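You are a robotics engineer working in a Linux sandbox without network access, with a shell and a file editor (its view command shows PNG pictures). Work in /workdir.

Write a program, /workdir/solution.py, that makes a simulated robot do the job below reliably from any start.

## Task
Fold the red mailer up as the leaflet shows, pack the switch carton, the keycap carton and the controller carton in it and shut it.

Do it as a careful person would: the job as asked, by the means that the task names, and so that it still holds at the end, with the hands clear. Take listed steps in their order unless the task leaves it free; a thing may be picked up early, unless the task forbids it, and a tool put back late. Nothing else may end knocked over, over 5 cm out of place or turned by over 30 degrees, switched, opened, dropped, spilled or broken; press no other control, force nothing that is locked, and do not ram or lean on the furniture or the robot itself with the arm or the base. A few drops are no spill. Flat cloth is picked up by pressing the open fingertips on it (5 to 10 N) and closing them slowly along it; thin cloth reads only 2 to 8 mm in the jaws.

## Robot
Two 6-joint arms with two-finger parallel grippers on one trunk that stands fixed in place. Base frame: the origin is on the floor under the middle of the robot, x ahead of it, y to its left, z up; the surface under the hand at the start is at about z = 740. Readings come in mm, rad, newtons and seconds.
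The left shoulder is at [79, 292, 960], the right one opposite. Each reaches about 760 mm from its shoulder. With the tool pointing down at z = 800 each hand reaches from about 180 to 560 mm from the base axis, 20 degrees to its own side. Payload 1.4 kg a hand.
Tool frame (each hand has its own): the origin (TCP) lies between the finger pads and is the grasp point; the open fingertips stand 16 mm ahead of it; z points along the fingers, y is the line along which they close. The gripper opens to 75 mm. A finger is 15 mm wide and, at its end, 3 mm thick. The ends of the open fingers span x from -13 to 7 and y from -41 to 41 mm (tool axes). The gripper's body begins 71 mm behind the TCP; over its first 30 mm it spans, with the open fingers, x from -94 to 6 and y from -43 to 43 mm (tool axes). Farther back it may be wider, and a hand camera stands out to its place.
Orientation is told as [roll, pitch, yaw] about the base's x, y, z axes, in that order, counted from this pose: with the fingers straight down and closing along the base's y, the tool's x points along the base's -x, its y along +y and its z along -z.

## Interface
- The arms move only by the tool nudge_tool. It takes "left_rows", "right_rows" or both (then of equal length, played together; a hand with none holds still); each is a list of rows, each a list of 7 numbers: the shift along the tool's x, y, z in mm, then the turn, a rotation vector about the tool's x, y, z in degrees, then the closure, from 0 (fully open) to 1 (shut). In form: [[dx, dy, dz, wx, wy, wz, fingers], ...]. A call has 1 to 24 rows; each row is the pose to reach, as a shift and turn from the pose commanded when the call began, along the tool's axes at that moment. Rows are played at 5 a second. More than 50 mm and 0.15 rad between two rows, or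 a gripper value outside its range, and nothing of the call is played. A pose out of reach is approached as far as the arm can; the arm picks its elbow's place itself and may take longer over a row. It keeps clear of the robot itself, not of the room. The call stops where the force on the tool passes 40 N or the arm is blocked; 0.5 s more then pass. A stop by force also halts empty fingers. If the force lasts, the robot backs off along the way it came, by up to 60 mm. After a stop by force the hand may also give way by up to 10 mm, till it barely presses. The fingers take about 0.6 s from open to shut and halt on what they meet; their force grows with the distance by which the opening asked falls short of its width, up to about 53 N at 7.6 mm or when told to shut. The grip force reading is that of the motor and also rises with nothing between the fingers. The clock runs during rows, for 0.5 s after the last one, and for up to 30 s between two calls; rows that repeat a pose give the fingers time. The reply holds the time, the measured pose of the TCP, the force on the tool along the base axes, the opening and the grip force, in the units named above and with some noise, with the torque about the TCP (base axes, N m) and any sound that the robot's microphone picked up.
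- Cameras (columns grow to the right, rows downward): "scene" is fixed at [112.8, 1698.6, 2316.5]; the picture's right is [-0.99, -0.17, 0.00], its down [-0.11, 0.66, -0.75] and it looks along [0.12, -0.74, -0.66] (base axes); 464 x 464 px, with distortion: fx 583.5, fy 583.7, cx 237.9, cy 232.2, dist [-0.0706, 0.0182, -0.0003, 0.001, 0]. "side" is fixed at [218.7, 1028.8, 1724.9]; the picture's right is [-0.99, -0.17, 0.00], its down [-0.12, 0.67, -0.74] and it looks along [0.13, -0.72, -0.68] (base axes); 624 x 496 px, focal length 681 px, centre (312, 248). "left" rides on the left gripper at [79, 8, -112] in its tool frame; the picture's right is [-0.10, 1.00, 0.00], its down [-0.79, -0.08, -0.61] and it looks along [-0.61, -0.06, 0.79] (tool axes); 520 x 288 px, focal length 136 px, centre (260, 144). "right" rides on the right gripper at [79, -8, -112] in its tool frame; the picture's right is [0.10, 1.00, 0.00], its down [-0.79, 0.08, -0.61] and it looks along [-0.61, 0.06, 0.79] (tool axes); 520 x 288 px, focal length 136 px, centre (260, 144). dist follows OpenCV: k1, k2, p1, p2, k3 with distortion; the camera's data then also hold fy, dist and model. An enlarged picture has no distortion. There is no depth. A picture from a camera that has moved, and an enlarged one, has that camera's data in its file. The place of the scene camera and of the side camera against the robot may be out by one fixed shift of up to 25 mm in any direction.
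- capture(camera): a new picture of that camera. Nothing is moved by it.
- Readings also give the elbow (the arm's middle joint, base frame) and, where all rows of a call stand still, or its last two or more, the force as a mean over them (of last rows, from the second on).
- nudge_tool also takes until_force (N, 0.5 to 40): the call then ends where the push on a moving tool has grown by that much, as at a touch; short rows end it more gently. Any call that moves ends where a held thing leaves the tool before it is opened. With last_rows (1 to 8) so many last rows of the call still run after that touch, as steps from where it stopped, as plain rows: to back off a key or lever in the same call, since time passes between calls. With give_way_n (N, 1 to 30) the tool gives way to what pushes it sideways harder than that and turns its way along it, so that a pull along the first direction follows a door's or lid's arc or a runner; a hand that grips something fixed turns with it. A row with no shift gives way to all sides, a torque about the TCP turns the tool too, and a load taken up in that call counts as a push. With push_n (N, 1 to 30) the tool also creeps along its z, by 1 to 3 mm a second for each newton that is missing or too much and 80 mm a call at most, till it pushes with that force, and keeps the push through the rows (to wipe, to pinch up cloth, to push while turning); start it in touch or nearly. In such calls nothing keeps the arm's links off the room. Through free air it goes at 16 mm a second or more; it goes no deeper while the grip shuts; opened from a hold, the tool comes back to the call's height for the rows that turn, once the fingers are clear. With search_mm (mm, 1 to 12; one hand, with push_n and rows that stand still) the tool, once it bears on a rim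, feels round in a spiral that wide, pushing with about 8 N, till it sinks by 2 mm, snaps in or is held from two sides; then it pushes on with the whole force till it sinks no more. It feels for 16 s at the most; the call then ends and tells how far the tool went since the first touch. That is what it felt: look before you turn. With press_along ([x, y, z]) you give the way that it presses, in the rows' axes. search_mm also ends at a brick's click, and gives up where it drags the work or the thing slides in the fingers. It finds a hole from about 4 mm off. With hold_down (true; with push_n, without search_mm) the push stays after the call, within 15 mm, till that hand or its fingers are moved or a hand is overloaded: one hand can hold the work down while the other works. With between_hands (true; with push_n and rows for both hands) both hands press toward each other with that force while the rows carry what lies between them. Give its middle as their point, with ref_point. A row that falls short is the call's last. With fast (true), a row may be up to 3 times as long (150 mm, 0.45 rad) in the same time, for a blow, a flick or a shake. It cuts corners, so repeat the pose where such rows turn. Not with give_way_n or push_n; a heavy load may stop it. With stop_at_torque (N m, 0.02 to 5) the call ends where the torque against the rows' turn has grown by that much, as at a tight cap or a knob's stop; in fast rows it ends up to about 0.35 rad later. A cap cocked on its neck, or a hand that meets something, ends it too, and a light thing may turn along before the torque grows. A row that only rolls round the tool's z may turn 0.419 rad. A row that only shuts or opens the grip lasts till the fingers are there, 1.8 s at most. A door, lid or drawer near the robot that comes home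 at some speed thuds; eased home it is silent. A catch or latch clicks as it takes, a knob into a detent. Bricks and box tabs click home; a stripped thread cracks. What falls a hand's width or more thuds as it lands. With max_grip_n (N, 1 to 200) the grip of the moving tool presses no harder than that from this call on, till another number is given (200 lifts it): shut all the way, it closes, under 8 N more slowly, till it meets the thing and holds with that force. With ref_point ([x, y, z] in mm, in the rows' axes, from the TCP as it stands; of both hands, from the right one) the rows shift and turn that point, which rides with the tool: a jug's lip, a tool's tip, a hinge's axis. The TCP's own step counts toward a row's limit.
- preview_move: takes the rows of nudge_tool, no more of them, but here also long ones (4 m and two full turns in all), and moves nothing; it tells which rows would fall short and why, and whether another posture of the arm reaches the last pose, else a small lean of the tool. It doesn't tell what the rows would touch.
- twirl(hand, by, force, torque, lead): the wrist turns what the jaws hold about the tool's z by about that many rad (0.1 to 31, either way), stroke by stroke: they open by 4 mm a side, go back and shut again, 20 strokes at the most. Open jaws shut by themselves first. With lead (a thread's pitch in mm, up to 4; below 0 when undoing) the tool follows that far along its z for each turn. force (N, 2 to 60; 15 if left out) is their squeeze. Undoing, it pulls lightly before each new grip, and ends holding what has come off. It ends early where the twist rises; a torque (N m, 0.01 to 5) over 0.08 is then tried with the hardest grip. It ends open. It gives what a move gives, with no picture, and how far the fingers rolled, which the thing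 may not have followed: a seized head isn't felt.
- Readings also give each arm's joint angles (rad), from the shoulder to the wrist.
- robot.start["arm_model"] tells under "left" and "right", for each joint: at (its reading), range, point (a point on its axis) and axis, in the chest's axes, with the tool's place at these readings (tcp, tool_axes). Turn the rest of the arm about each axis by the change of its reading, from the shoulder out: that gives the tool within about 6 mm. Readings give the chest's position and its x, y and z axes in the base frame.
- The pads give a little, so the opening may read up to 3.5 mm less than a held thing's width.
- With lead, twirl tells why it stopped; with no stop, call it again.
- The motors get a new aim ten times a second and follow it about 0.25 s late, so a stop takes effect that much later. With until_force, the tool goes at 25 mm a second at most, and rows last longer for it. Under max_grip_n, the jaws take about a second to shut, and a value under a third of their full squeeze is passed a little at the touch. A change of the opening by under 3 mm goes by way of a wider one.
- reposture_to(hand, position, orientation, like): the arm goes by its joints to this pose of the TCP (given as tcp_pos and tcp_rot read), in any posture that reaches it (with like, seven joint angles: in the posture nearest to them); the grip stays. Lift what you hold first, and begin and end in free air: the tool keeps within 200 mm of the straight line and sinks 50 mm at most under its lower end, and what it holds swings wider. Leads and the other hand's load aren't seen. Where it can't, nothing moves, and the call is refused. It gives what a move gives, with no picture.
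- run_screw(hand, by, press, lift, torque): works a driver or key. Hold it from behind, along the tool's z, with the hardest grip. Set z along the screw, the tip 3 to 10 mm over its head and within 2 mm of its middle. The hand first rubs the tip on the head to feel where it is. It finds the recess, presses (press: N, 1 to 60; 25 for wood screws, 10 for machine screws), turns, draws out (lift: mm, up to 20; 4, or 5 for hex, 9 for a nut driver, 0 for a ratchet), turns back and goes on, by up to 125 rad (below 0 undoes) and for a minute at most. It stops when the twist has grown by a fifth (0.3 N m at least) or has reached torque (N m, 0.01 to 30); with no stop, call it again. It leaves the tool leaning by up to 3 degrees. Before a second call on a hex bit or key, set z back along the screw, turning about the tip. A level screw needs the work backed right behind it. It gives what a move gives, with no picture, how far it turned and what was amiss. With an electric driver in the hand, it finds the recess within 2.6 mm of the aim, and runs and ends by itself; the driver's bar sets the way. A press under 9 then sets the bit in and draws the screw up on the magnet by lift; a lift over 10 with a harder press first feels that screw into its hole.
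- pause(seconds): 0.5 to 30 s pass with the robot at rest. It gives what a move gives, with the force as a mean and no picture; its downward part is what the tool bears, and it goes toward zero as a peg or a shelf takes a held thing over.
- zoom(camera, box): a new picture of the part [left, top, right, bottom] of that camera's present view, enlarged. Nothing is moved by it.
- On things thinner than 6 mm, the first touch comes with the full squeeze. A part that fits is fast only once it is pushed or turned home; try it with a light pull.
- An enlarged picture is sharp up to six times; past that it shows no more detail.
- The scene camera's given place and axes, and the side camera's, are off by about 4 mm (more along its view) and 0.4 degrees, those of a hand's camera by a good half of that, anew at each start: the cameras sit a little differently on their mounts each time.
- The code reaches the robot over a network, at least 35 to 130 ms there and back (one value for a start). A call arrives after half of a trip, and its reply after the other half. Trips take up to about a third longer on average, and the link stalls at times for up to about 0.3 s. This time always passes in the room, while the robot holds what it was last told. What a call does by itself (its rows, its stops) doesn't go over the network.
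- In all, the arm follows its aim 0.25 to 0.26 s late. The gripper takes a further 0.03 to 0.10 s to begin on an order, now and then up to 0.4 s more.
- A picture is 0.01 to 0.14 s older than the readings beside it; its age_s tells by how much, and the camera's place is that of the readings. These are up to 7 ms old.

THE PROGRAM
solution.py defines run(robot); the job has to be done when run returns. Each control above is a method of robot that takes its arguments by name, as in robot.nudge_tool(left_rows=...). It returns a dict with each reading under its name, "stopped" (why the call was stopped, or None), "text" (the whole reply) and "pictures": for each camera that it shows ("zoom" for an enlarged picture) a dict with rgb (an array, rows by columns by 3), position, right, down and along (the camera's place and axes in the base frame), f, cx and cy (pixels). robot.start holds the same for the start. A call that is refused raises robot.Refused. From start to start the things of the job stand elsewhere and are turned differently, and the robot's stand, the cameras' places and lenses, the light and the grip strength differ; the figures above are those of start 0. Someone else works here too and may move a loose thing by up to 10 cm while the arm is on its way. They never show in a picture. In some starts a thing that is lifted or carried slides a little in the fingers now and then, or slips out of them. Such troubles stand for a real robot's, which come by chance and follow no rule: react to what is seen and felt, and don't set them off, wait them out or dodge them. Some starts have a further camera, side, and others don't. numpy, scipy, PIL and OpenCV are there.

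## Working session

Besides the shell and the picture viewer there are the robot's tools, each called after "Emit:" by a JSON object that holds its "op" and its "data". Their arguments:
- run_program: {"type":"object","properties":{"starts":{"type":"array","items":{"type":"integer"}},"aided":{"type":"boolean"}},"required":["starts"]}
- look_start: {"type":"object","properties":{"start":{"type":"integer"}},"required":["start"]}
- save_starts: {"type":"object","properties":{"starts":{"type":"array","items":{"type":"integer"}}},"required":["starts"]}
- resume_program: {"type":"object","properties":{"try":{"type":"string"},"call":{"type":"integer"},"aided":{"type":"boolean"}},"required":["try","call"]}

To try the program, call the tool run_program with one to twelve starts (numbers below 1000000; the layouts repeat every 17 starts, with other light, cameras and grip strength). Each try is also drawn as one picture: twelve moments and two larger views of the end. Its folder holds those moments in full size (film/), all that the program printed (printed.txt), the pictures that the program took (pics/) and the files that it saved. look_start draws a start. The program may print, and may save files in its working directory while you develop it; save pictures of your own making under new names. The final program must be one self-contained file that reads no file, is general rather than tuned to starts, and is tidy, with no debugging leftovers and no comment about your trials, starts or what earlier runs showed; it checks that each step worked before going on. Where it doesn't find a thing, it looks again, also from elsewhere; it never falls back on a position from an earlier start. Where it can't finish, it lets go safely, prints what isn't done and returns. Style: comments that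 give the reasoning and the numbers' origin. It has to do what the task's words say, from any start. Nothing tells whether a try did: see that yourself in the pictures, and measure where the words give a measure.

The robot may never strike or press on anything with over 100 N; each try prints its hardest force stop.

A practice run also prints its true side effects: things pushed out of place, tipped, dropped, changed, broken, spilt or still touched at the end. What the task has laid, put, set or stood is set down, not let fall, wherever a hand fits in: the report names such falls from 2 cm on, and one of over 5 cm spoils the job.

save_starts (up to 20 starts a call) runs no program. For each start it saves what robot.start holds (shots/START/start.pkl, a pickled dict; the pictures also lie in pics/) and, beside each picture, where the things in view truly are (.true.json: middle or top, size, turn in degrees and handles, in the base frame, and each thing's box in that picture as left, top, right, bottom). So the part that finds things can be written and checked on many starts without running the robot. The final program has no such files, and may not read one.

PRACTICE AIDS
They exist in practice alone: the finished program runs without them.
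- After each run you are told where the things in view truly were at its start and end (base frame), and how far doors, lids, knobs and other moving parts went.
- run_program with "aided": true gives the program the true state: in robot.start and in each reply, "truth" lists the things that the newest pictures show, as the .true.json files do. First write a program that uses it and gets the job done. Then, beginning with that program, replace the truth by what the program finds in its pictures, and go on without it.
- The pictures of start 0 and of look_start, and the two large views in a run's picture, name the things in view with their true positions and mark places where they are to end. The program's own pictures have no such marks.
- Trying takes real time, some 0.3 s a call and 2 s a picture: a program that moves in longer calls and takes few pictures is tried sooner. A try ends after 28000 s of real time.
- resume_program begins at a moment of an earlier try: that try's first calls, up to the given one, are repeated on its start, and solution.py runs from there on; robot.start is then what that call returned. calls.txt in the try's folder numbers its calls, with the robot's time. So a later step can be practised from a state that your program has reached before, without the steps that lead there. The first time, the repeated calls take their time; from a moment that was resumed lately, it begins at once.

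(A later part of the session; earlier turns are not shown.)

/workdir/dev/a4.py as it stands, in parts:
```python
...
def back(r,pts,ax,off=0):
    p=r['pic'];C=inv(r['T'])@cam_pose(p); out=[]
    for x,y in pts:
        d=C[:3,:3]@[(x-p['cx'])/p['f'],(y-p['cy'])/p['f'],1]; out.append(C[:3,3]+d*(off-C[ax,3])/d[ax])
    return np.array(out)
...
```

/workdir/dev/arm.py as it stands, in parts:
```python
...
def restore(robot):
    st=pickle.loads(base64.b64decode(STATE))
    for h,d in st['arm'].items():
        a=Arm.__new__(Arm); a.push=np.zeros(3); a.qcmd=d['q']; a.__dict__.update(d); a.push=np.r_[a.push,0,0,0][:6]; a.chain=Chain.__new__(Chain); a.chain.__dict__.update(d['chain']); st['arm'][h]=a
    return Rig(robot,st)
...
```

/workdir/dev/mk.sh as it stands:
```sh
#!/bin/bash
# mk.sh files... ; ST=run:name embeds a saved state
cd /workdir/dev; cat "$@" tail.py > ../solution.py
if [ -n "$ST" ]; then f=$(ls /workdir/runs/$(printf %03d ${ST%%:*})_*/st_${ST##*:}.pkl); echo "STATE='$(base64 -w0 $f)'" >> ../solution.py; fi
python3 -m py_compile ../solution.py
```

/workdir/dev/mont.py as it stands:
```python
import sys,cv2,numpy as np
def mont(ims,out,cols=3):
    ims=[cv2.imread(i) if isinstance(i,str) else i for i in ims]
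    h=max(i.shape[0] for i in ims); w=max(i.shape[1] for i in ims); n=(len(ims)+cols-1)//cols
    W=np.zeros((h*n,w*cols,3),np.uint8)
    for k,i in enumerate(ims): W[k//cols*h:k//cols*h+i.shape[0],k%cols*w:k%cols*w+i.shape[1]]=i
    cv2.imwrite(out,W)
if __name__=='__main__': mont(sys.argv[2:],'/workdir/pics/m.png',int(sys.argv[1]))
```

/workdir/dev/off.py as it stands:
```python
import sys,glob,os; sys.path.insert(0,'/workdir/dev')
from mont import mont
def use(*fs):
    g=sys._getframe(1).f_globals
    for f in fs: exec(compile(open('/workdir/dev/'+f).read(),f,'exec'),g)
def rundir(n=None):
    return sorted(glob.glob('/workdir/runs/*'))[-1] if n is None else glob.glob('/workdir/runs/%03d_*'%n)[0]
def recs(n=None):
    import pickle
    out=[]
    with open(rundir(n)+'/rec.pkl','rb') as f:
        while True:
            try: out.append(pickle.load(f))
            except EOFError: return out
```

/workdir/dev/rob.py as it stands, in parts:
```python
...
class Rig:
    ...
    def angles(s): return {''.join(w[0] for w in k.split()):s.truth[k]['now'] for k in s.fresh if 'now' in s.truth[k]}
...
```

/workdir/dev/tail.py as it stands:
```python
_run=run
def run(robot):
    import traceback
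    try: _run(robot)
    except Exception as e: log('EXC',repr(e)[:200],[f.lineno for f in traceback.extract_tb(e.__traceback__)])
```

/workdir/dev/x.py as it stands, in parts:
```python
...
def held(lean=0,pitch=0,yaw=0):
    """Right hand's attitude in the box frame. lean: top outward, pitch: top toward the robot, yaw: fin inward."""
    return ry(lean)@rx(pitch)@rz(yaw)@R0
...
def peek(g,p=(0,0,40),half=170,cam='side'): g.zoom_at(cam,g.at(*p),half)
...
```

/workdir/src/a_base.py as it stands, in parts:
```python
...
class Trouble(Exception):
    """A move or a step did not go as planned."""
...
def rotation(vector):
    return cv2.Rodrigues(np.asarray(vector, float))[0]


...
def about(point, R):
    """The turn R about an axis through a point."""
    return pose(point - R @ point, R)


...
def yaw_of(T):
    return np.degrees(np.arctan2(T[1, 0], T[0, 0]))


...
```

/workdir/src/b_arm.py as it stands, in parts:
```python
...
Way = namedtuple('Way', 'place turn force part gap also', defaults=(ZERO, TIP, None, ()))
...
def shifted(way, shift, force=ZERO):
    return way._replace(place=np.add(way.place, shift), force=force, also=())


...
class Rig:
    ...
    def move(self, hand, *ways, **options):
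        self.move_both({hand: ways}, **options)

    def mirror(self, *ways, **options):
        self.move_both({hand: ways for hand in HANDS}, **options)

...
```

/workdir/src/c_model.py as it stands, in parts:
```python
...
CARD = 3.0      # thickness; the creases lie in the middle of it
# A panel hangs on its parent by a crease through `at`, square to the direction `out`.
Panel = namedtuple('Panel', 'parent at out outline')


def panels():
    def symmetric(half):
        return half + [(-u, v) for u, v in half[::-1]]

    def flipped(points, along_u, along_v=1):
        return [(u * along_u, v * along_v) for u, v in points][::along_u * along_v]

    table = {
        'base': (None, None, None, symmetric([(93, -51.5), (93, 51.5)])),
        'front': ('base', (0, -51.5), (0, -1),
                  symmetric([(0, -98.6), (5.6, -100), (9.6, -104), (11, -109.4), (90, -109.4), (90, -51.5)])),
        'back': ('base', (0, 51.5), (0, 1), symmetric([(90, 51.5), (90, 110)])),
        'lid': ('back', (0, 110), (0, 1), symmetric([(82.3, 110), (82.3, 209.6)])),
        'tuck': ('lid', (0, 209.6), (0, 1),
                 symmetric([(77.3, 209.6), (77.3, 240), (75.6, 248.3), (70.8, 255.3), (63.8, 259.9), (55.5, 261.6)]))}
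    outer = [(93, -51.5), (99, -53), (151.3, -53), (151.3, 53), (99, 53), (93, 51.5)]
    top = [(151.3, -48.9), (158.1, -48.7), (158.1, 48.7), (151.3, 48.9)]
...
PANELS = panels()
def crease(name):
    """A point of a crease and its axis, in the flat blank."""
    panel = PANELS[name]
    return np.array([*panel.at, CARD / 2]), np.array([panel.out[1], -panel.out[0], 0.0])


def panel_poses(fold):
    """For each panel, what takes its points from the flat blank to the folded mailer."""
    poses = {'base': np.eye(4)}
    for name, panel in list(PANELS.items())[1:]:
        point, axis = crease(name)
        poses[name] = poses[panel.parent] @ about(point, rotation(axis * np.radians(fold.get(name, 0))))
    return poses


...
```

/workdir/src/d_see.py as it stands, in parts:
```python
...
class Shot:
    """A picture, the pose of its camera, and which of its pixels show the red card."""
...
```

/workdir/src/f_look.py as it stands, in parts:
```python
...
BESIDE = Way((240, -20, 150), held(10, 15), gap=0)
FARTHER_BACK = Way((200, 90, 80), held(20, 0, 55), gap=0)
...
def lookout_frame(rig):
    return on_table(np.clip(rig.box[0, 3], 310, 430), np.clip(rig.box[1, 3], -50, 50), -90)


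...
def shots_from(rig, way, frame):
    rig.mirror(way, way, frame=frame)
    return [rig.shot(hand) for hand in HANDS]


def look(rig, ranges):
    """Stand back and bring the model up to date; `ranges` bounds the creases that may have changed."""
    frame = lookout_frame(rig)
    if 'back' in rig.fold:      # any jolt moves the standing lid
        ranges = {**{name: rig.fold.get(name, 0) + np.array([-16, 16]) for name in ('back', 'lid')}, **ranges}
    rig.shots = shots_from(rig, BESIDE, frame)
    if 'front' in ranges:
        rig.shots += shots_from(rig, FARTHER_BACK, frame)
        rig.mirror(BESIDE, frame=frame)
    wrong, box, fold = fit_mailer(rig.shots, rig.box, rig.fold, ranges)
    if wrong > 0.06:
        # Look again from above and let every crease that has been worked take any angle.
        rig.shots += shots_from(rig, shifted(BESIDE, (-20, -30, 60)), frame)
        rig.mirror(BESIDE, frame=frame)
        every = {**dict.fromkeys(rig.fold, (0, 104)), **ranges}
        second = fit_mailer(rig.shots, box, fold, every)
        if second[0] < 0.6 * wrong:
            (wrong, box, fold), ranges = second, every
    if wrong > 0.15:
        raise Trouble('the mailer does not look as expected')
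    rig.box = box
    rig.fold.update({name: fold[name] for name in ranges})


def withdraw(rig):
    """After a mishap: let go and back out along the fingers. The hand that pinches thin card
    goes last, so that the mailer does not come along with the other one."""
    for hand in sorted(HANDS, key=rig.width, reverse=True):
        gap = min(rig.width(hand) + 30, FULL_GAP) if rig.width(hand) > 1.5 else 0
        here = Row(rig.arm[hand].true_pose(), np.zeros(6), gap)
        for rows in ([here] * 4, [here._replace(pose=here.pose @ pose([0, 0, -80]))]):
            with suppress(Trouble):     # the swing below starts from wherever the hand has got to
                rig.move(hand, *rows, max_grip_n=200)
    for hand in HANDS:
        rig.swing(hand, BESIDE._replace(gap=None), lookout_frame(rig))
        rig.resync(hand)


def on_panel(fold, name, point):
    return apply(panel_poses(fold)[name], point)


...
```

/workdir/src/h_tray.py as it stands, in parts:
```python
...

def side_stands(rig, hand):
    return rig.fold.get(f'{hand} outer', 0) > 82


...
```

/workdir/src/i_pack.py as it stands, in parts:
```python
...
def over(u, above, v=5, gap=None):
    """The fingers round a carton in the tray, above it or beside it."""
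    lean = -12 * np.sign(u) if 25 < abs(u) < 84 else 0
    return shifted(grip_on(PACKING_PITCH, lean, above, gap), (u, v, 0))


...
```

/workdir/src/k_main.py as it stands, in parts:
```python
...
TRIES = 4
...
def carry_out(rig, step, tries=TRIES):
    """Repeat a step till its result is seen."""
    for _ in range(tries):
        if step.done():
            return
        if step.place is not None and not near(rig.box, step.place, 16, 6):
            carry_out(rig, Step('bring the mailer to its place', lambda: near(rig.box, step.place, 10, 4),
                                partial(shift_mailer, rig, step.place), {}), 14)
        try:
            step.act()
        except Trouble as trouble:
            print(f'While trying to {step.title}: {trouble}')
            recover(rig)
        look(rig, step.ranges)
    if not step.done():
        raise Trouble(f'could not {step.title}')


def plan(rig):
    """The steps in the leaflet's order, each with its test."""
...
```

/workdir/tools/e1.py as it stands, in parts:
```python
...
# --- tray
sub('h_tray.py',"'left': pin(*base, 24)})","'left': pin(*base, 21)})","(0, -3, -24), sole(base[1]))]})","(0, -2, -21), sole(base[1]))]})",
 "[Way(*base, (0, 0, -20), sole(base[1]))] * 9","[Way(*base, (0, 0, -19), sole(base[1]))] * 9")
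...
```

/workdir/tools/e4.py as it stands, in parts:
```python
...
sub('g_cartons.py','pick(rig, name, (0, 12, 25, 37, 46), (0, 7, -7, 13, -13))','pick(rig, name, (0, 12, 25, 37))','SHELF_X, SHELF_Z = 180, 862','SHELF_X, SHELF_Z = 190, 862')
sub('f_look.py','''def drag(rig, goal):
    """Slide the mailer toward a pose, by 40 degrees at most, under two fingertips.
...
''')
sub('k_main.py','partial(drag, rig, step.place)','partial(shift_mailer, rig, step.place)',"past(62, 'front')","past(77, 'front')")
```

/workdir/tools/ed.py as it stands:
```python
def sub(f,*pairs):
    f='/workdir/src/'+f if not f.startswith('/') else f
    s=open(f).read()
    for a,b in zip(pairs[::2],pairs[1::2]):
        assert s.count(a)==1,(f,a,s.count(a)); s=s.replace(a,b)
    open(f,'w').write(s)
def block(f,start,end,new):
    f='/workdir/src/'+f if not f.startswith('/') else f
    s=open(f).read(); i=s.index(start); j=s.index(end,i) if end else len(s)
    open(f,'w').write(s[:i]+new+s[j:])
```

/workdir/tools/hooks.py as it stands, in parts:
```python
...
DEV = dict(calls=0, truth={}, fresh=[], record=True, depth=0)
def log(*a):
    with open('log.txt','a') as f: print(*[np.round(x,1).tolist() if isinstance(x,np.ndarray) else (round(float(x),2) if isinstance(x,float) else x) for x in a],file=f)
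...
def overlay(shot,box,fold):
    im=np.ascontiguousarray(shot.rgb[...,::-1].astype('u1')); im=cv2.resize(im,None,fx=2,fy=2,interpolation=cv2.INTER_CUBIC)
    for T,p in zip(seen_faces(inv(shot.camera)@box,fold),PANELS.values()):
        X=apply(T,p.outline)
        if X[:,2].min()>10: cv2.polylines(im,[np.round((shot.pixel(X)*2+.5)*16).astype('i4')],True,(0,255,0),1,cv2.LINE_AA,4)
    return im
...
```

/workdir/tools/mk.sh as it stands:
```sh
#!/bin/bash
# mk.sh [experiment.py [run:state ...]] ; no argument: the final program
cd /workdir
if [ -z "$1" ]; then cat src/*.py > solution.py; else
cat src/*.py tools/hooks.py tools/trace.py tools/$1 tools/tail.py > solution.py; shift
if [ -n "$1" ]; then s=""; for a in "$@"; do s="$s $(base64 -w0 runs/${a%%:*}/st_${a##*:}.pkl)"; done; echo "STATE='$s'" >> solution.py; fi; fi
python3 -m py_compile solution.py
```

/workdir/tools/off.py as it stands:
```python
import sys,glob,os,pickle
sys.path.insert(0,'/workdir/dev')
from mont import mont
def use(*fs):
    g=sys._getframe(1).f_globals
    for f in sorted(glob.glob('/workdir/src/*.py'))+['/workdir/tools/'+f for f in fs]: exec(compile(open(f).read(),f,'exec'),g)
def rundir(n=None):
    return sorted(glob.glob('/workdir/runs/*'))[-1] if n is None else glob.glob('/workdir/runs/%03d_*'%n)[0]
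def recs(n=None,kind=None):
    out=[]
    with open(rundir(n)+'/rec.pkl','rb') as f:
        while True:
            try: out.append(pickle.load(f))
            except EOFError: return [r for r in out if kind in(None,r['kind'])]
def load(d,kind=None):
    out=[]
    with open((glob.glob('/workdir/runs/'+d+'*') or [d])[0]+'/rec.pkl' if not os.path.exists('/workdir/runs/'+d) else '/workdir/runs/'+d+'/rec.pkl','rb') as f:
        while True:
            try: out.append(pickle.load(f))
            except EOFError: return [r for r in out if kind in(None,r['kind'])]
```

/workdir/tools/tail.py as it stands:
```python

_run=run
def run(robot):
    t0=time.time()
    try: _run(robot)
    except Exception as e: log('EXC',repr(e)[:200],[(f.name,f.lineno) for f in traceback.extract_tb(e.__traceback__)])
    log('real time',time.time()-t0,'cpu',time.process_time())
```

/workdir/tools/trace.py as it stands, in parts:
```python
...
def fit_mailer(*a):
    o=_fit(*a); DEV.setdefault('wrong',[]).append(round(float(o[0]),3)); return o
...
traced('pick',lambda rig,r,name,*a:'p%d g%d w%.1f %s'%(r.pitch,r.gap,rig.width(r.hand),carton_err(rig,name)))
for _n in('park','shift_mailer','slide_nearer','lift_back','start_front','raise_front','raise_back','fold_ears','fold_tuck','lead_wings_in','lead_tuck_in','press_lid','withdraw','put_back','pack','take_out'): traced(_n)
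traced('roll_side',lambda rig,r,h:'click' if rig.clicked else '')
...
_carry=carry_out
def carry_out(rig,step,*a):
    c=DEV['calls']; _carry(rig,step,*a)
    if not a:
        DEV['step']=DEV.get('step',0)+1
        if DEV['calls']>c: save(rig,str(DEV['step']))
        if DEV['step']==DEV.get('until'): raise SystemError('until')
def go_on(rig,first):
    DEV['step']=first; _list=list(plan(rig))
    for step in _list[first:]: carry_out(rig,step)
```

```bash
cd /workdir/tools; grep -n "look(rig" ../src/*.py; cat > e_tmp.py <<'E'
from ed import *
sub('c_model.py',
"""# A panel hangs on its parent by a crease through `at`, square to the direction `out`.
""","""# A panel hangs on its parent by a crease through `at`, square to the direction `out`.
# The base has no parent; its angle tells how far the whole mailer has tipped over its back edge.
""",
"'base': (None, None, None, symmetric","'base': (None, (0, 51.5), (0, -1), symmetric",
"""    poses = {'base': np.eye(4)}
    for name, panel in list(PANELS.items())[1:]:
        point, axis = crease(name)
        poses[name] = poses[panel.parent] @ about(point, rotation(axis * np.radians(fold.get(name, 0))))
""","""    poses = {}
    for name, panel in PANELS.items():
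        point, axis = crease(name)
        poses[name] = poses.get(panel.parent, np.eye(4)) @ about(point, rotation(axis * np.radians(fold.get(name, 0))))
""")
block('f_look.py','def look(rig','def withdraw','''def look(rig, ranges):
    """Stand back and bring the model up to date; `ranges` bounds the creases that may have changed.
    Tell by how much the mailer has tipped over."""
    frame = lookout_frame(rig)
    if 'back' in rig.fold:      # any jolt moves the standing lid
        ranges = {**{name: rig.fold.get(name, 0) + np.array([-16, 16]) for name in ('back', 'lid')}, **ranges}
    rig.shots = shots_from(rig, BESIDE, frame)
    if 'front' in ranges:
        rig.shots += shots_from(rig, FARTHER_BACK, frame)
        rig.mirror(BESIDE, frame=frame)
    wrong, box, fold = fit_mailer(rig.shots, rig.box, rig.fold, ranges)
    if wrong > 0.06:
        # Look again from above. Every crease that has been worked may take any angle,
        # and the mailer may lie on its back wall.
        rig.shots += shots_from(rig, shifted(BESIDE, (-20, -30, 60)), frame)
        rig.mirror(BESIDE, frame=frame)
        every = {**dict.fromkeys(rig.fold, (0, 104)), **ranges}
        for guess in ((box, fold), (rig.box, {**rig.fold, 'base': rig.fold.get('back', 0)})):
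            again = fit_mailer(rig.shots, *guess, every)
            if again[0] < 0.6 * wrong:
                (wrong, box, fold), ranges = again, every
    if wrong > 0.15:
        raise Trouble('the mailer does not look as expected')
    rig.box = box
    rig.fold.update({name: fold[name] for name in ranges})
    return fold.get('base', 0)


''')
sub('h_tray.py','def side_stands(','''def set_upright(rig, tipped):
    """Draw the front wall's edge forward till a mailer that lies on its back sinks onto its base,
    which it does from about 25 degrees."""
    def behind_edge(angle):
        edge = on_panel({**rig.fold, 'base': angle}, 'front', (35, -109.4, CARD))
        return Way(edge, held(20, 0, 90), part=(0, 8, -8))

    stroke = [behind_edge(angle) for angle in np.linspace(tipped + 10, 10, 10)]
    rig.move('right', shifted(stroke[0], (150, 0, 50)), shifted(stroke[0], (0, 0, 50)), *stroke,
             shifted(stroke[-1], (20, 0, 60)))


def side_stands(''')
sub('k_main.py','def carry_out(','''def take_stock(rig, ranges):
    """See what a step has done. With its lid up, the empty tray is so light that a jolt may tip it over."""
    for _ in range(TRIES):
        tipped = look(rig, ranges)
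        if tipped < 25:
            return
        set_upright(rig, tipped)
    raise Trouble('the mailer could not be set on its base')


def carry_out(''','        look(rig, step.ranges)','        take_stock(rig, step.ranges)')
E
python3 e_tmp.py; awk 'length>120' ../src/*.py
sed -i "s/'pack','take_out'): traced/'pack','take_out','set_upright'): traced/" trace.py
cat > x15.py <<'E'

# tips the tray over by its lid, then goes on with the job
_set=set_upright
def set_upright(rig,t):
    log('tipped',t,angles(False)); peek(rig); _set(rig,t); peek(rig)
def run(robot):
    rig=restore(robot); DEV['until']=UNTIL
    turn=held(40,20,90)
    rig.move('right',Way((40,20,150),turn),Way((40,80,140),turn),Way((40,140,110),turn),Way((40,160,80),turn),Way((150,120,200),turn))
    withdraw(rig)
    take_stock(rig,list(plan(rig))[DEV['step']].ranges)
    go_on(rig,DEV['step'])
UNTIL=10
E
./mk.sh x15.py 114_start336:9
```

```text
../src/f_look.py:49:def look(rig, ranges):
../src/k_main.py:29:        look(rig, step.ranges)
```

Emit:
{"op": "resume_program", "data": {"try": "114_start336", "call": 179, "aided": true}}

```text
start 336: the program ran to its end; ended at 455 s after 58 calls; force stops 0; side effects: none; picture: runs/120_start336/film.png
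truly, at the start (base frame, mm): red mailer middle [303.0, 30.0, 741.0], turned -76.0 degrees; switch carton middle [605.0, 250.0, 749.0], turned 71.0 degrees; red mailer inside top [307.0, 31.0, 743.0], turned -76.0 degrees; keycap carton middle [465.0, -274.0, 748.0], turned 127.0 degrees; controller carton middle [263.0, -231.0, 748.0], turned -102.0 degrees; red mailer left outer wall middle [273.0, 149.0, 741.0], turned to -0.0 degrees (shut 90.0, open 0.0); red mailer left back ear middle [352.0, 159.0, 741.0], turned to 0.0 degrees (shut 90.0, open 0.0); red mailer left wall top middle [265.0, 180.0, 741.0], turned to -0.0 degrees (shut 90.0, open 0.0); red mailer back wall middle [381.0, 50.0, 741.0], turned to -0.0 degrees (shut 90.0, open 0.0); red mailer left front ear middle [199.0, 120.0, 741.0], turned to -0.0 degrees (shut 90.0, open 0.0); red mailer left inner wall middle [257.0, 211.0, 741.0], turned to -0.0 degrees (shut 90.0, open 0.0); red mailer right wall top middle [341.0, -120.0, 741.0], turned to -0.0 degrees (shut 90.0, open 0.0); red mailer right inner wall middle [349.0, -150.0, 741.0], turned to -0.0 degrees (shut 90.0, open 0.0); red mailer right outer wall middle [333.0, -89.0, 741.0], turned to -0.0 degrees (shut 90.0, open 0.0); red mailer right front ear middle [254.0, -98.0, 741.0], turned to -0.0 degrees (shut 90.0, open 0.0); red mailer left lid wing middle [432.0, 169.0, 741.0], turned to 0.0 degrees (shut 90.0, open 0.0)
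truly, at the end (base frame, mm): red mailer middle [431.0, 11.0, 741.0], turned -92.0 degrees; switch carton middle [472.0, 379.0, 749.0], turned 5.0 degrees; red mailer inside top [435.0, 11.0, 743.0], turned -92.0 degrees; keycap carton middle [482.0, -372.0, 748.0], turned -180.0 degrees; controller carton middle [373.0, -372.0, 748.0], turned -180.0 degrees; red mailer left lid wing middle [488.0, 112.0, 850.0], turned to 0.0 degrees (shut 90.0, open 0.0); red mailer right lid wing middle [482.0, -94.0, 850.0], turned to -1.2 degrees (shut 90.0, open 0.0); red mailer left inner wall middle [436.0, 197.0, 742.0], turned to -0.1 degrees (shut 90.0, open 0.0); red mailer left wall top middle [435.0, 166.0, 742.0], turned to 0.1 degrees (shut 90.0, open 0.0); red mailer right wall top middle [428.0, -79.0, 800.0], turned to 86.3 degrees (shut 90.0, open 0.0); red mailer left front ear middle [402.0, 101.0, 771.0], turned to 90.0 degrees (shut 90.0, open 0.0); red mailer left outer wall middle [434.0, 133.0, 742.0], turned to 0.0 degrees (shut 90.0, open 0.0); red mailer left back ear middle [464.0, 103.0, 770.0], turned to 81.4 degrees (shut 90.0, open 0.0); red mailer right outer wall middle [428.0, -83.0, 771.0], turned to 89.5 degrees (shut 90.0, open 0.0); red mailer right front ear middle [397.0, -78.0, 771.0], turned to 89.4 degrees (shut 90.0, open 0.0); red mailer right inner wall middle [429.0, -76.0, 772.0], turned to 92.9 degrees (shut 90.0, open 0.0)
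truly, parts that move: red mailer left outer wall turns from 90 (shut) to 0 (open) degrees: -0 at the start, -0 to 7.4 on the way, 0 at the end; red mailer left back ear turns from 90 (shut) to 0 (open) degrees: 0 at the start, 0 to 91.8 on the way, 81.4 at the end; red mailer left wall top turns from 90 (shut) to 0 (open) degrees: -0 at the start, -0 to 0.1 on the way, 0.1 at the end; red mailer back wall turns from 90 (shut) to 0 (open) degrees: -0 at the start, -0 to 88.8 on the way, 88.5 at the end; red mailer left front ear turns from 90 (shut) to 0 (open) degrees: -0 at the start, -0 to 92.2 on the way, 90 at the end; red mailer left inner wall turns from 90 (shut) to 0 (open) degrees: -0 at the start, -0.1 to -0 on the way, -0.1 at the end; red mailer right wall top turns from 90 (shut) to 0 (open) degrees: -0 at the start, -0.2 to 95.3 on the way, 86.3 at the end; red mailer right inner wall turns from 90 (shut) to 0 (open) degrees: -0 at the start, -0 to 110.7 on the way, 92.9 at the end
```

```bash
cd /workdir; cat runs/120_start336/log.txt | cut -c1-250; python3 dev/mont.py 2 runs/120_start336/pics/*zoom.png
```

```text
withdraw  c187 t350 
look  c198 t361 [0.816, 0.877, 0.061] @420 -0 -91 err -28 -4 -1.1 | front=95/78 back=76/69? lid=5/2? lfe=104/90 rt=3/-0 ri=3/0 rw=15/6?
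tipped 53.1 back=69 front=78 lbe=81 lfe=90 lid=2 rbe=81 rfe=87 rw=6 tuck=-1 | 448 4 y-90 t47
set_upright 53.09992350108162 c201 t382 
look  c209 t391 [0.007] @428 0 -91 err -1 -4 -0.7 | front=77/78? back=71/72? lfe=104/90 rw=15/6
  !! call 224 None ['heard: click']
roll_side right c228 t447 click
look  c235 t455 [0.016] @430 9 -92 err -1 -2 0.1 | front=85/85? back=89/88? lfe=104/90 ro=89/90 rt=70/86 ri=99/93 rw=15/-1
   = st 10 call 235
EXC SystemError('until') [('run', 1947), ('run', 1941), ('go_on', 1929), ('carry_out', 1926)]
real time 207.77 cpu 18.37
```

View /workdir/pics/m.png

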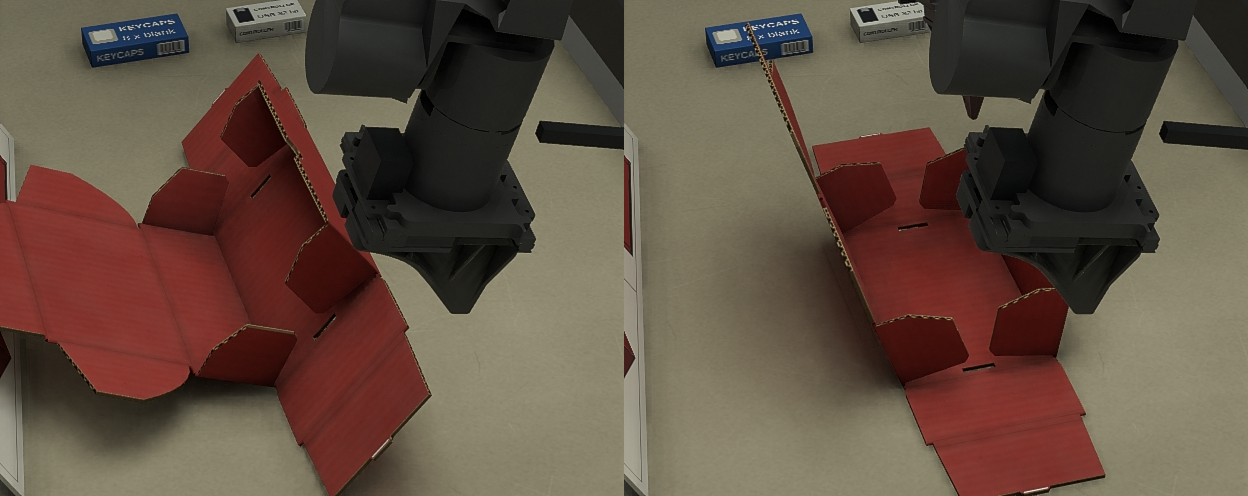

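```bash
cd /workdir/tools; cat > e_tmp.py <<'E'
from ed import *
block('f_look.py','    if wrong > 0.06:','def withdraw','''    if wrong > 0.06:
        # Look again from above and let every crease that has been worked take any angle.
        rig.shots += shots_from(rig, shifted(BESIDE, (-20, -30, 60)), frame)
        rig.mirror(BESIDE, frame=frame)
        every = {**dict.fromkeys(rig.fold, (0, 104)), **ranges}
        second = fit_mailer(rig.shots, box, fold, every)
        if second[0] < 0.6 * wrong:
            (wrong, box, fold), ranges = second, every
    if wrong > 0.15:
        # It may lie on its back. Its creases are then read later, when it stands again.
        wrong, box, fold = fit_mailer(rig.shots, rig.box, {**rig.fold, 'base': 60}, {'base': (32, 96), **ranges})
        ranges = {}
    if wrong > 0.15:
        raise Trouble('the mailer does not look as expected')
    rig.box = box
    rig.fold.update({name: fold[name] for name in ranges})
    return fold.get('base', 0)


''')
E
python3 e_tmp.py; awk 'length>120' ../src/*.py
cat > t24.py <<'E'
from off import *
use('hooks.py')
import time
R=[r for r in load(sys.argv[1],'shot') if int(sys.argv[2])<=r['call']<=int(sys.argv[3])]
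shots=[Shot(r['pic'],r['camera']) for r in R]; box,fold=R[0]['box'],R[0]['fold']
ranges={'front': (48, 96), 'back': (48, 96), 'lid': (-8, 8),**{f'right {n}':(0,104) for n in('outer','top','inner')}}
t=time.time(); w,b,f=fit_mailer(shots,box,{**fold,'base':60},{'base':(32,96),**ranges})
print(len(shots),w,b[:2,3],yaw_of(b),{k:round(v) for k,v in f.items()},time.time()-t)
mont([overlay(s,b,f) for s in shots[:2]],'/workdir/pics/m2.png',1)
E
python3 t24.py 120_start336 187 198
```

```text
6 0.07836714739672451 [429.52396695   0.51941152] -90.71022839308468 {'base': 47, 'front': 80, 'back': 69, 'lid': 2, 'left front ear': 92, 'left back ear': 81, 'right outer': 0, 'right top': -1, 'right inner': 2, 'right front ear': 85, 'right back ear': 81, 'right wing': 6} 1.8216722011566162
```

```bash
cd /workdir/tools; cat > x13.py <<'E'

DEV['record']=False
E
./mk.sh; cp ../solution.py ../dev/final_121.py; rm -rf ../dev/src_121; cp -r ../src ../dev/src_121; ./mk.sh x13.py
```

```text
(no output)
```

Emit:
{"op": "run_program", "data": {"starts": [340,341,342,343,344,345,346,347,348,349,350,351], "aided": true}}

```text
start 340: the program ran to its end; ended at 671 s after 337 calls; force stops 0; side effects: none; picture: runs/121_start340/film.png
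truly, at the start (base frame, mm): red mailer middle [309.0, 72.0, 741.0], turned -105.0 degrees; switch carton middle [330.0, 392.0, 749.0], turned 172.0 degrees; red mailer inside top [313.0, 71.0, 743.0], turned -105.0 degrees; keycap carton middle [537.0, -183.0, 748.0], turned -163.0 degrees; controller carton middle [434.0, -224.0, 748.0], turned -14.0 degrees; red mailer left outer wall middle [340.0, 190.0, 741.0], turned to -0.0 degrees (shut 90.0, open 0.0); red mailer left wall top middle [348.0, 222.0, 741.0], turned to -0.0 degrees (shut 90.0, open 0.0); red mailer right inner wall middle [262.0, -108.0, 741.0], turned to -0.0 degrees (shut 90.0, open 0.0); red mailer right wall top middle [270.0, -78.0, 741.0], turned to -0.0 degrees (shut 90.0, open 0.0); red mailer left inner wall middle [357.0, 252.0, 741.0], turned to -0.0 degrees (shut 90.0, open 0.0); red mailer right back ear middle [357.0, -57.0, 741.0], turned to 0.0 degrees (shut 90.0, open 0.0); red mailer right outer wall middle [278.0, -47.0, 741.0], turned to -0.0 degrees (shut 90.0, open 0.0); red mailer left front ear middle [261.0, 201.0, 741.0], turned to -0.0 degrees (shut 90.0, open 0.0); red mailer left back ear middle [414.0, 160.0, 741.0], turned to 0.0 degrees (shut 90.0, open 0.0); red mailer right lid wing middle [437.0, -69.0, 741.0], turned to 0.0 degrees (shut 90.0, open 0.0); red mailer right front ear middle [204.0, -17.0, 741.0], turned to -0.0 degrees (shut 90.0, open 0.0)
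truly, at the end (base frame, mm): red mailer middle [445.0, 1.0, 741.0], turned -90.0 degrees; switch carton middle [448.0, 55.0, 752.0], turned -179.0 degrees; red mailer inside top [449.0, 1.0, 743.0], turned -90.0 degrees; keycap carton middle [446.0, -49.0, 751.0], turned -178.0 degrees; controller carton middle [446.0, 4.0, 751.0], turned 0.0 degrees; red mailer left wall top middle [445.0, 92.0, 800.0], turned to 88.2 degrees (shut 90.0, open 0.0); red mailer right wall top middle [446.0, -89.0, 800.0], turned to 89.2 degrees (shut 90.0, open 0.0); red mailer left outer wall middle [445.0, 95.0, 771.0], turned to 89.5 degrees (shut 90.0, open 0.0); red mailer left front ear middle [412.0, 91.0, 771.0], turned to 89.4 degrees (shut 90.0, open 0.0); red mailer right front ear middle [413.0, -89.0, 771.0], turned to 89.5 degrees (shut 90.0, open 0.0); red mailer left inner wall middle [445.0, 88.0, 772.0], turned to 91.2 degrees (shut 90.0, open 0.0); red mailer right outer wall middle [446.0, -92.0, 771.0], turned to 89.6 degrees (shut 90.0, open 0.0); red mailer left lid wing middle [446.0, 84.0, 776.0], turned to 88.9 degrees (shut 90.0, open 0.0); red mailer right inner wall middle [446.0, -86.0, 771.0], turned to 91.3 degrees (shut 90.0, open 0.0); red mailer left back ear middle [473.0, 92.0, 769.0], turned to 89.4 degrees (shut 90.0, open 0.0); red mailer right lid wing middle [447.0, -82.0, 776.0], turned to 87.7 degrees (shut 90.0, open 0.0)
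truly, parts that move: red mailer left outer wall turns from 90 (shut) to 0 (open) degrees: -0 at the start, -0.1 to 90.4 on the way, 89.5 at the end; red mailer left wall top turns from 90 (shut) to 0 (open) degrees: -0 at the start, -0.2 to 91.8 on the way, 88.2 at the end; red mailer right inner wall turns from 90 (shut) to 0 (open) degrees: -0 at the start, -0 to 110.6 on the way, 91.3 at the end; red mailer right wall top turns from 90 (shut) to 0 (open) degrees: -0 at the start, -0.2 to 90.7 on the way, 89.2 at the end; red mailer left inner wall turns from 90 (shut) to 0 (open) degrees: -0 at the start, -0 to 107.9 on the way, 91.2 at the end; red mailer right back ear turns from 90 (shut) to 0 (open) degrees: 0 at the start, -6.8 to 139.7 on the way, 89.5 at the end; red mailer right outer wall turns from 90 (shut) to 0 (open) degrees: -0 at the start, -0 to 90.4 on the way, 89.6 at the end; red mailer left front ear turns from 90 (shut) to 0 (open) degrees: -0 at the start, -9.5 to 144.8 on the way, 89.4 at the end
The mailer is folded, packed and shut.

start 341: the program ran to its end; ended at 623 s after 319 calls; force stops 0; side effects: none; picture: runs/121_start341/film.png
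truly, at the start (base frame, mm): red mailer middle [280.0, -50.0, 741.0], turned -65.0 degrees; switch carton middle [542.0, 194.0, 749.0], turned 102.0 degrees; red mailer inside top [284.0, -48.0, 743.0], turned -65.0 degrees; keycap carton middle [513.0, -329.0, 748.0], turned -41.0 degrees; controller carton middle [401.0, -313.0, 748.0], turned -67.0 degrees; red mailer left outer wall middle [228.0, 61.0, 741.0], turned to -0.0 degrees (shut 90.0, open 0.0); red mailer left back ear middle [303.0, 85.0, 741.0], turned to 0.0 degrees (shut 90.0, open 0.0); red mailer left wall top middle [214.0, 90.0, 741.0], turned to -0.0 degrees (shut 90.0, open 0.0); red mailer back wall middle [353.0, -15.0, 741.0], turned to -0.0 degrees (shut 90.0, open 0.0); red mailer left inner wall middle [200.0, 118.0, 741.0], turned to -0.0 degrees (shut 90.0, open 0.0); red mailer left front ear middle [161.0, 17.0, 741.0], turned to -0.0 degrees (shut 90.0, open 0.0); red mailer front wall middle [208.0, -85.0, 741.0], turned to 0.0 degrees (shut 90.0, open 0.0); red mailer left lid wing middle [380.0, 112.0, 741.0], turned to 0.0 degrees (shut 90.0, open 0.0); red mailer lid middle [424.0, 19.0, 741.0], turned to -0.0 degrees (shut 90.0, open 0.0); red mailer right inner wall middle [361.0, -218.0, 741.0], turned to -0.0 degrees (shut 90.0, open 0.0); red mailer right wall top middle [347.0, -190.0, 741.0], turned to -0.0 degrees (shut 90.0, open 0.0)
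truly, at the end (base frame, mm): red mailer middle [427.0, -5.0, 741.0], turned -90.0 degrees; switch carton middle [427.0, 49.0, 752.0], turned -2.0 degrees; red mailer inside top [431.0, -4.0, 743.0], turned -90.0 degrees; keycap carton middle [425.0, -54.0, 751.0], turned 1.0 degrees; controller carton middle [425.0, -2.0, 751.0], turned 1.0 degrees; red mailer left wall top middle [426.0, 86.0, 800.0], turned to 88.5 degrees (shut 90.0, open 0.0); red mailer right wall top middle [428.0, -95.0, 799.0], turned to 93.6 degrees (shut 90.0, open 0.0); red mailer left outer wall middle [426.0, 89.0, 771.0], turned to 89.5 degrees (shut 90.0, open 0.0); red mailer left front ear middle [395.0, 85.0, 771.0], turned to 89.4 degrees (shut 90.0, open 0.0); red mailer right front ear middle [396.0, -95.0, 771.0], turned to 89.4 degrees (shut 90.0, open 0.0); red mailer right outer wall middle [428.0, -98.0, 771.0], turned to 89.5 degrees (shut 90.0, open 0.0); red mailer left inner wall middle [426.0, 82.0, 772.0], turned to 90.8 degrees (shut 90.0, open 0.0); red mailer left lid wing middle [427.0, 78.0, 776.0], turned to 88.9 degrees (shut 90.0, open 0.0); red mailer right inner wall middle [428.0, -91.0, 771.0], turned to 86.1 degrees (shut 90.0, open 0.0); red mailer left back ear middle [455.0, 86.0, 769.0], turned to 89.4 degrees (shut 90.0, open 0.0); red mailer lid middle [427.0, -4.0, 797.0], turned to 91.3 degrees (shut 90.0, open 0.0)
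truly, parts that move: red mailer left outer wall turns from 90 (shut) to 0 (open) degrees: -0 at the start, -0.1 to 90.4 on the way, 89.5 at the end; red mailer left back ear turns from 90 (shut) to 0 (open) degrees: 0 at the start, -6.7 to 140.2 on the way, 89.4 at the end; red mailer left wall top turns from 90 (shut) to 0 (open) degrees: -0 at the start, -0.2 to 94.6 on the way, 88.5 at the end; red mailer back wall turns from 90 (shut) to 0 (open) degrees: -0 at the start, -0 to 91.3 on the way, 91.3 at the end; red mailer left inner wall turns from 90 (shut) to 0 (open) degrees: -0 at the start, -0 to 110.4 on the way, 90.8 at the end; red mailer left front ear turns from 90 (shut) to 0 (open) degrees: -0 at the start, -11.2 to 149.5 on the way, 89.4 at the end; red mailer front wall turns from 90 (shut) to 0 (open) degrees: 0 at the start, 0 to 140.2 on the way, 84.7 at the end; red mailer left lid wing turns from 90 (shut) to 0 (open) degrees: 0 at the start, -0.3 to 92.1 on the way, 88.9 at the end
The mailer is folded, packed and shut.

start 342: the program ran to its end; ended at 609 s after 322 calls; force stops 0; side effects: none; picture: runs/121_start342/film.png
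truly, at the start (base frame, mm): red mailer middle [439.0, 47.0, 741.0], turned -107.0 degrees; switch carton middle [582.0, 276.0, 749.0], turned 173.0 degrees; red mailer inside top [443.0, 46.0, 743.0], turned -107.0 degrees; keycap carton middle [680.0, -217.0, 748.0], turned -28.0 degrees; controller carton middle [452.0, -271.0, 748.0], turned 31.0 degrees; red mailer left front ear middle [397.0, 178.0, 741.0], turned to -0.0 degrees (shut 90.0, open 0.0); red mailer front wall middle [362.0, 71.0, 741.0], turned to 0.0 degrees (shut 90.0, open 0.0); red mailer left outer wall middle [475.0, 164.0, 741.0], turned to -0.0 degrees (shut 90.0, open 0.0); red mailer left wall top middle [485.0, 195.0, 741.0], turned to -0.0 degrees (shut 90.0, open 0.0); red mailer right front ear middle [330.0, -37.0, 741.0], turned to -0.0 degrees (shut 90.0, open 0.0); red mailer left inner wall middle [494.0, 225.0, 741.0], turned to -0.0 degrees (shut 90.0, open 0.0); red mailer right outer wall middle [402.0, -70.0, 741.0], turned to -0.0 degrees (shut 90.0, open 0.0); red mailer left back ear middle [548.0, 131.0, 741.0], turned to 0.0 degrees (shut 90.0, open 0.0); red mailer back wall middle [516.0, 23.0, 741.0], turned to -0.0 degrees (shut 90.0, open 0.0); red mailer right wall top middle [393.0, -101.0, 741.0], turned to -0.0 degrees (shut 90.0, open 0.0); red mailer right inner wall middle [383.0, -131.0, 741.0], turned to -0.0 degrees (shut 90.0, open 0.0)
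truly, at the end (base frame, mm): red mailer middle [436.0, -4.0, 741.0], turned -88.0 degrees; switch carton middle [437.0, 49.0, 752.0], turned -179.0 degrees; red mailer inside top [440.0, -4.0, 743.0], turned -88.0 degrees; keycap carton middle [435.0, -57.0, 751.0], turned 3.0 degrees; controller carton middle [432.0, -3.0, 751.0], turned 3.0 degrees; red mailer left wall top middle [433.0, 86.0, 800.0], turned to 88.8 degrees (shut 90.0, open 0.0); red mailer right wall top middle [440.0, -94.0, 799.0], turned to 92.4 degrees (shut 90.0, open 0.0); red mailer right front ear middle [408.0, -95.0, 771.0], turned to 89.4 degrees (shut 90.0, open 0.0); red mailer left outer wall middle [432.0, 90.0, 771.0], turned to 89.5 degrees (shut 90.0, open 0.0); red mailer right outer wall middle [440.0, -97.0, 771.0], turned to 89.5 degrees (shut 90.0, open 0.0); red mailer left front ear middle [401.0, 85.0, 771.0], turned to 89.4 degrees (shut 90.0, open 0.0); red mailer left inner wall middle [433.0, 82.0, 771.0], turned to 90.5 degrees (shut 90.0, open 0.0); red mailer left lid wing middle [434.0, 78.0, 776.0], turned to 88.9 degrees (shut 90.0, open 0.0); red mailer right lid wing middle [441.0, -86.0, 776.0], turned to 88.8 degrees (shut 90.0, open 0.0); red mailer right inner wall middle [440.0, -90.0, 771.0], turned to 87.0 degrees (shut 90.0, open 0.0); red mailer left back ear middle [461.0, 87.0, 769.0], turned to 89.4 degrees (shut 90.0, open 0.0)
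truly, parts that move: red mailer left front ear turns from 90 (shut) to 0 (open) degrees: -0 at the start, -10.3 to 152.6 on the way, 89.4 at the end; red mailer front wall turns from 90 (shut) to 0 (open) degrees: 0 at the start, 0 to 139.8 on the way, 84.4 at the end; red mailer left outer wall turns from 90 (shut) to 0 (open) degrees: -0 at the start, -0.1 to 90.4 on the way, 89.5 at the end; red mailer left wall top turns from 90 (shut) to 0 (open) degrees: -0 at the start, -0.2 to 93.7 on the way, 88.8 at the end; red mailer right front ear turns from 90 (shut) to 0 (open) degrees: -0 at the start, -10.3 to 150 on the way, 89.4 at the end; red mailer left inner wall turns from 90 (shut) to 0 (open) degrees: -0 at the start, -0.1 to 109.6 on the way, 90.5 at the end; red mailer right outer wall turns from 90 (shut) to 0 (open) degrees: -0 at the start, -0.1 to 90.4 on the way, 89.5 at the end; red mailer left back ear turns from 90 (shut) to 0 (open) degrees: 0 at the start, -6.5 to 140.2 on the way, 89.4 at the end
The mailer is folded, packed and shut.

start 343: the program ran to its end; ended at 642 s after 323 calls; force stops 0; side effects: none; picture: runs/121_start343/film.png
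truly, at the start (base frame, mm): red mailer middle [313.0, 25.0, 741.0], turned -89.0 degrees; switch carton middle [493.0, 246.0, 749.0], turned -125.0 degrees; red mailer inside top [317.0, 25.0, 743.0], turned -89.0 degrees; keycap carton middle [352.0, -318.0, 748.0], turned -103.0 degrees; controller carton middle [471.0, -212.0, 748.0], turned -173.0 degrees; red mailer left outer wall middle [309.0, 147.0, 741.0], turned to -0.0 degrees (shut 90.0, open 0.0); red mailer back wall middle [393.0, 27.0, 741.0], turned to -0.0 degrees (shut 90.0, open 0.0); red mailer left back ear middle [389.0, 139.0, 741.0], turned to 0.0 degrees (shut 90.0, open 0.0); red mailer front wall middle [232.0, 23.0, 741.0], turned to 0.0 degrees (shut 90.0, open 0.0); red mailer left wall top middle [309.0, 180.0, 741.0], turned to -0.0 degrees (shut 90.0, open 0.0); red mailer left front ear middle [231.0, 135.0, 741.0], turned to -0.0 degrees (shut 90.0, open 0.0); red mailer left inner wall middle [308.0, 211.0, 741.0], turned to -0.0 degrees (shut 90.0, open 0.0); red mailer lid middle [472.0, 29.0, 741.0], turned to -0.0 degrees (shut 90.0, open 0.0); red mailer left lid wing middle [470.0, 132.0, 741.0], turned to 0.0 degrees (shut 90.0, open 0.0); red mailer right outer wall middle [316.0, -97.0, 741.0], turned to -0.0 degrees (shut 90.0, open 0.0); red mailer right back ear middle [394.0, -85.0, 741.0], turned to 0.0 degrees (shut 90.0, open 0.0)
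truly, at the end (base frame, mm): red mailer middle [422.0, -1.0, 741.0], turned -88.0 degrees; switch carton middle [422.0, 52.0, 752.0], turned -179.0 degrees; red mailer inside top [426.0, -1.0, 743.0], turned -88.0 degrees; keycap carton middle [427.0, -53.0, 751.0], turned -177.0 degrees; controller carton middle [421.0, -1.0, 751.0], turned -178.0 degrees; red mailer left wall top middle [420.0, 89.0, 800.0], turned to 88.2 degrees (shut 90.0, open 0.0); red mailer right wall top middle [425.0, -92.0, 799.0], turned to 90.9 degrees (shut 90.0, open 0.0); red mailer left outer wall middle [420.0, 92.0, 771.0], turned to 89.5 degrees (shut 90.0, open 0.0); red mailer right outer wall middle [425.0, -95.0, 771.0], turned to 89.6 degrees (shut 90.0, open 0.0); red mailer left front ear middle [388.0, 88.0, 771.0], turned to 89.4 degrees (shut 90.0, open 0.0); red mailer right front ear middle [393.0, -92.0, 771.0], turned to 89.4 degrees (shut 90.0, open 0.0); red mailer left inner wall middle [420.0, 85.0, 772.0], turned to 91.1 degrees (shut 90.0, open 0.0); red mailer left lid wing middle [421.0, 81.0, 776.0], turned to 88.9 degrees (shut 90.0, open 0.0); red mailer right inner wall middle [425.0, -88.0, 771.0], turned to 89.5 degrees (shut 90.0, open 0.0); red mailer right lid wing middle [426.0, -84.0, 776.0], turned to 87.8 degrees (shut 90.0, open 0.0); red mailer left back ear middle [448.0, 89.0, 769.0], turned to 89.4 degrees (shut 90.0, open 0.0)
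truly, parts that move: red mailer left outer wall turns from 90 (shut) to 0 (open) degrees: -0 at the start, -0.3 to 90.4 on the way, 89.5 at the end; red mailer back wall turns from 90 (shut) to 0 (open) degrees: -0 at the start, -0 to 91.3 on the way, 91.3 at the end; red mailer left back ear turns from 90 (shut) to 0 (open) degrees: 0 at the start, -6.6 to 142.6 on the way, 89.4 at the end; red mailer front wall turns from 90 (shut) to 0 (open) degrees: 0 at the start, 0 to 140.4 on the way, 83.9 at the end; red mailer left wall top turns from 90 (shut) to 0 (open) degrees: -0 at the start, -0.2 to 94.1 on the way, 88.2 at the end; red mailer left front ear turns from 90 (shut) to 0 (open) degrees: -0 at the start, -11.6 to 150.8 on the way, 89.4 at the end; red mailer left inner wall turns from 90 (shut) to 0 (open) degrees: -0 at the start, -0 to 111.3 on the way, 91.1 at the end; red mailer lid turns from 90 (shut) to 0 (open) degrees: -0 at the start, -1.8 to 91.3 on the way, 91.3 at the end
The mailer is folded, packed and shut.

start 344: the program ran to its end; ended at 626 s after 320 calls; force stops 0; side effects: none; picture: runs/121_start344/film.png
truly, at the start (base frame, mm): red mailer middle [339.0, -17.0, 741.0], turned -67.0 degrees; switch carton middle [428.0, 232.0, 749.0], turned -150.0 degrees; red mailer inside top [343.0, -16.0, 743.0], turned -67.0 degrees; keycap carton middle [439.0, -286.0, 748.0], turned 158.0 degrees; controller carton middle [204.0, -381.0, 748.0], turned 86.0 degrees; red mailer left front ear middle [222.0, 55.0, 741.0], turned to -0.0 degrees (shut 90.0, open 0.0); red mailer left outer wall middle [291.0, 95.0, 741.0], turned to -0.0 degrees (shut 90.0, open 0.0); red mailer right front ear middle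 [311.0, -152.0, 741.0], turned to -0.0 degrees (shut 90.0, open 0.0); red mailer right wall top middle [400.0, -160.0, 741.0], turned to -0.0 degrees (shut 90.0, open 0.0); red mailer right inner wall middle [413.0, -189.0, 741.0], turned to -0.0 degrees (shut 90.0, open 0.0); red mailer left wall top middle [278.0, 125.0, 741.0], turned to -0.0 degrees (shut 90.0, open 0.0); red mailer right outer wall middle [388.0, -130.0, 741.0], turned to -0.0 degrees (shut 90.0, open 0.0); red mailer front wall middle [266.0, -49.0, 741.0], turned to 0.0 degrees (shut 90.0, open 0.0); red mailer left inner wall middle [266.0, 154.0, 741.0], turned to -0.0 degrees (shut 90.0, open 0.0); red mailer left back ear middle [368.0, 117.0, 741.0], turned to 0.0 degrees (shut 90.0, open 0.0); red mailer back wall middle [414.0, 15.0, 741.0], turned to -0.0 degrees (shut 90.0, open 0.0)
truly, at the end (base frame, mm): red mailer middle [436.0, 1.0, 741.0], turned -87.0 degrees; switch carton middle [436.0, 53.0, 752.0], turned -179.0 degrees; red mailer inside top [440.0, 1.0, 743.0], turned -87.0 degrees; controller carton middle [434.0, 1.0, 751.0], turned 3.0 degrees; red mailer left wall top middle [431.0, 91.0, 800.0], turned to 88.7 degrees (shut 90.0, open 0.0); red mailer right wall top middle [440.0, -89.0, 799.0], turned to 94.7 degrees (shut 90.0, open 0.0); red mailer left outer wall middle [431.0, 94.0, 771.0], turned to 89.5 degrees (shut 90.0, open 0.0); red mailer right front ear middle [408.0, -91.0, 771.0], turned to 89.4 degrees (shut 90.0, open 0.0); red mailer right outer wall middle [440.0, -93.0, 771.0], turned to 89.6 degrees (shut 90.0, open 0.0); red mailer left front ear middle [400.0, 89.0, 771.0], turned to 89.4 degrees (shut 90.0, open 0.0); red mailer left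 inner wall middle [432.0, 87.0, 771.0], turned to 90.6 degrees (shut 90.0, open 0.0); red mailer left lid wing middle [433.0, 83.0, 776.0], turned to 88.9 degrees (shut 90.0, open 0.0); red mailer right lid wing middle [440.0, -82.0, 776.0], turned to 87.7 degrees (shut 90.0, open 0.0); red mailer right inner wall middle [440.0, -86.0, 771.0], turned to 85.7 degrees (shut 90.0, open 0.0); red mailer left back ear middle [460.0, 92.0, 769.0], turned to 89.4 degrees (shut 90.0, open 0.0); red mailer right back ear middle [468.0, -88.0, 769.0], turned to 89.5 degrees (shut 90.0, open 0.0)
truly, parts that move: red mailer left front ear turns from 90 (shut) to 0 (open) degrees: -0 at the start, -13.7 to 151.6 on the way, 89.4 at the end; red mailer left outer wall turns from 90 (shut) to 0 (open) degrees: -0 at the start, -0.1 to 90.4 on the way, 89.5 at the end; red mailer right front ear turns from 90 (shut) to 0 (open) degrees: -0 at the start, -13.7 to 151.1 on the way, 89.4 at the end; red mailer right wall top turns from 90 (shut) to 0 (open) degrees: -0 at the start, -0.2 to 96.3 on the way, 94.7 at the end; red mailer right inner wall turns from 90 (shut) to 0 (open) degrees: -0 at the start, -0 to 110.1 on the way, 85.7 at the end; red mailer left wall top turns from 90 (shut) to 0 (open) degrees: -0 at the start, -0.2 to 97.3 on the way, 88.7 at the end; red mailer right outer wall turns from 90 (shut) to 0 (open) degrees: -0 at the start, -0 to 90.4 on the way, 89.6 at the end; red mailer front wall turns from 90 (shut) to 0 (open) degrees: 0 at the start, 0 to 141.4 on the way, 85.1 at the end
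The mailer is folded, packed and shut.

start 345: the program ran to its end; ended at 614 s after 320 calls; force stops 0; side effects: none; picture: runs/121_start345/film.png
truly, at the start (base frame, mm): red mailer middle [402.0, -94.0, 741.0], turned -83.0 degrees; switch carton middle [464.0, 201.0, 749.0], turned 40.0 degrees; red mailer inside top [406.0, -93.0, 743.0], turned -83.0 degrees; keycap carton middle [483.0, -429.0, 748.0], turned 98.0 degrees; controller carton middle [359.0, -440.0, 748.0], turned 160.0 degrees; red mailer right inner wall middle [426.0, -279.0, 741.0], turned to -0.0 degrees (shut 90.0, open 0.0); red mailer right wall top middle [422.0, -247.0, 741.0], turned to -0.0 degrees (shut 90.0, open 0.0); red mailer right front ear middle [338.0, -215.0, 741.0], turned to -0.0 degrees (shut 90.0, open 0.0); red mailer right outer wall middle [418.0, -215.0, 741.0], turned to -0.0 degrees (shut 90.0, open 0.0); red mailer right back ear middle [495.0, -195.0, 741.0], turned to 0.0 degrees (shut 90.0, open 0.0); red mailer front wall middle [323.0, -104.0, 741.0], turned to 0.0 degrees (shut 90.0, open 0.0); red mailer left inner wall middle [379.0, 91.0, 741.0], turned to -0.0 degrees (shut 90.0, open 0.0); red mailer left wall top middle [383.0, 60.0, 741.0], turned to -0.0 degrees (shut 90.0, open 0.0); red mailer right lid wing middle [574.0, -176.0, 741.0], turned to 0.0 degrees (shut 90.0, open 0.0); red mailer back wall middle [482.0, -84.0, 741.0], turned to -0.0 degrees (shut 90.0, open 0.0); red mailer left outer wall middle [387.0, 28.0, 741.0], turned to -0.0 degrees (shut 90.0, open 0.0)
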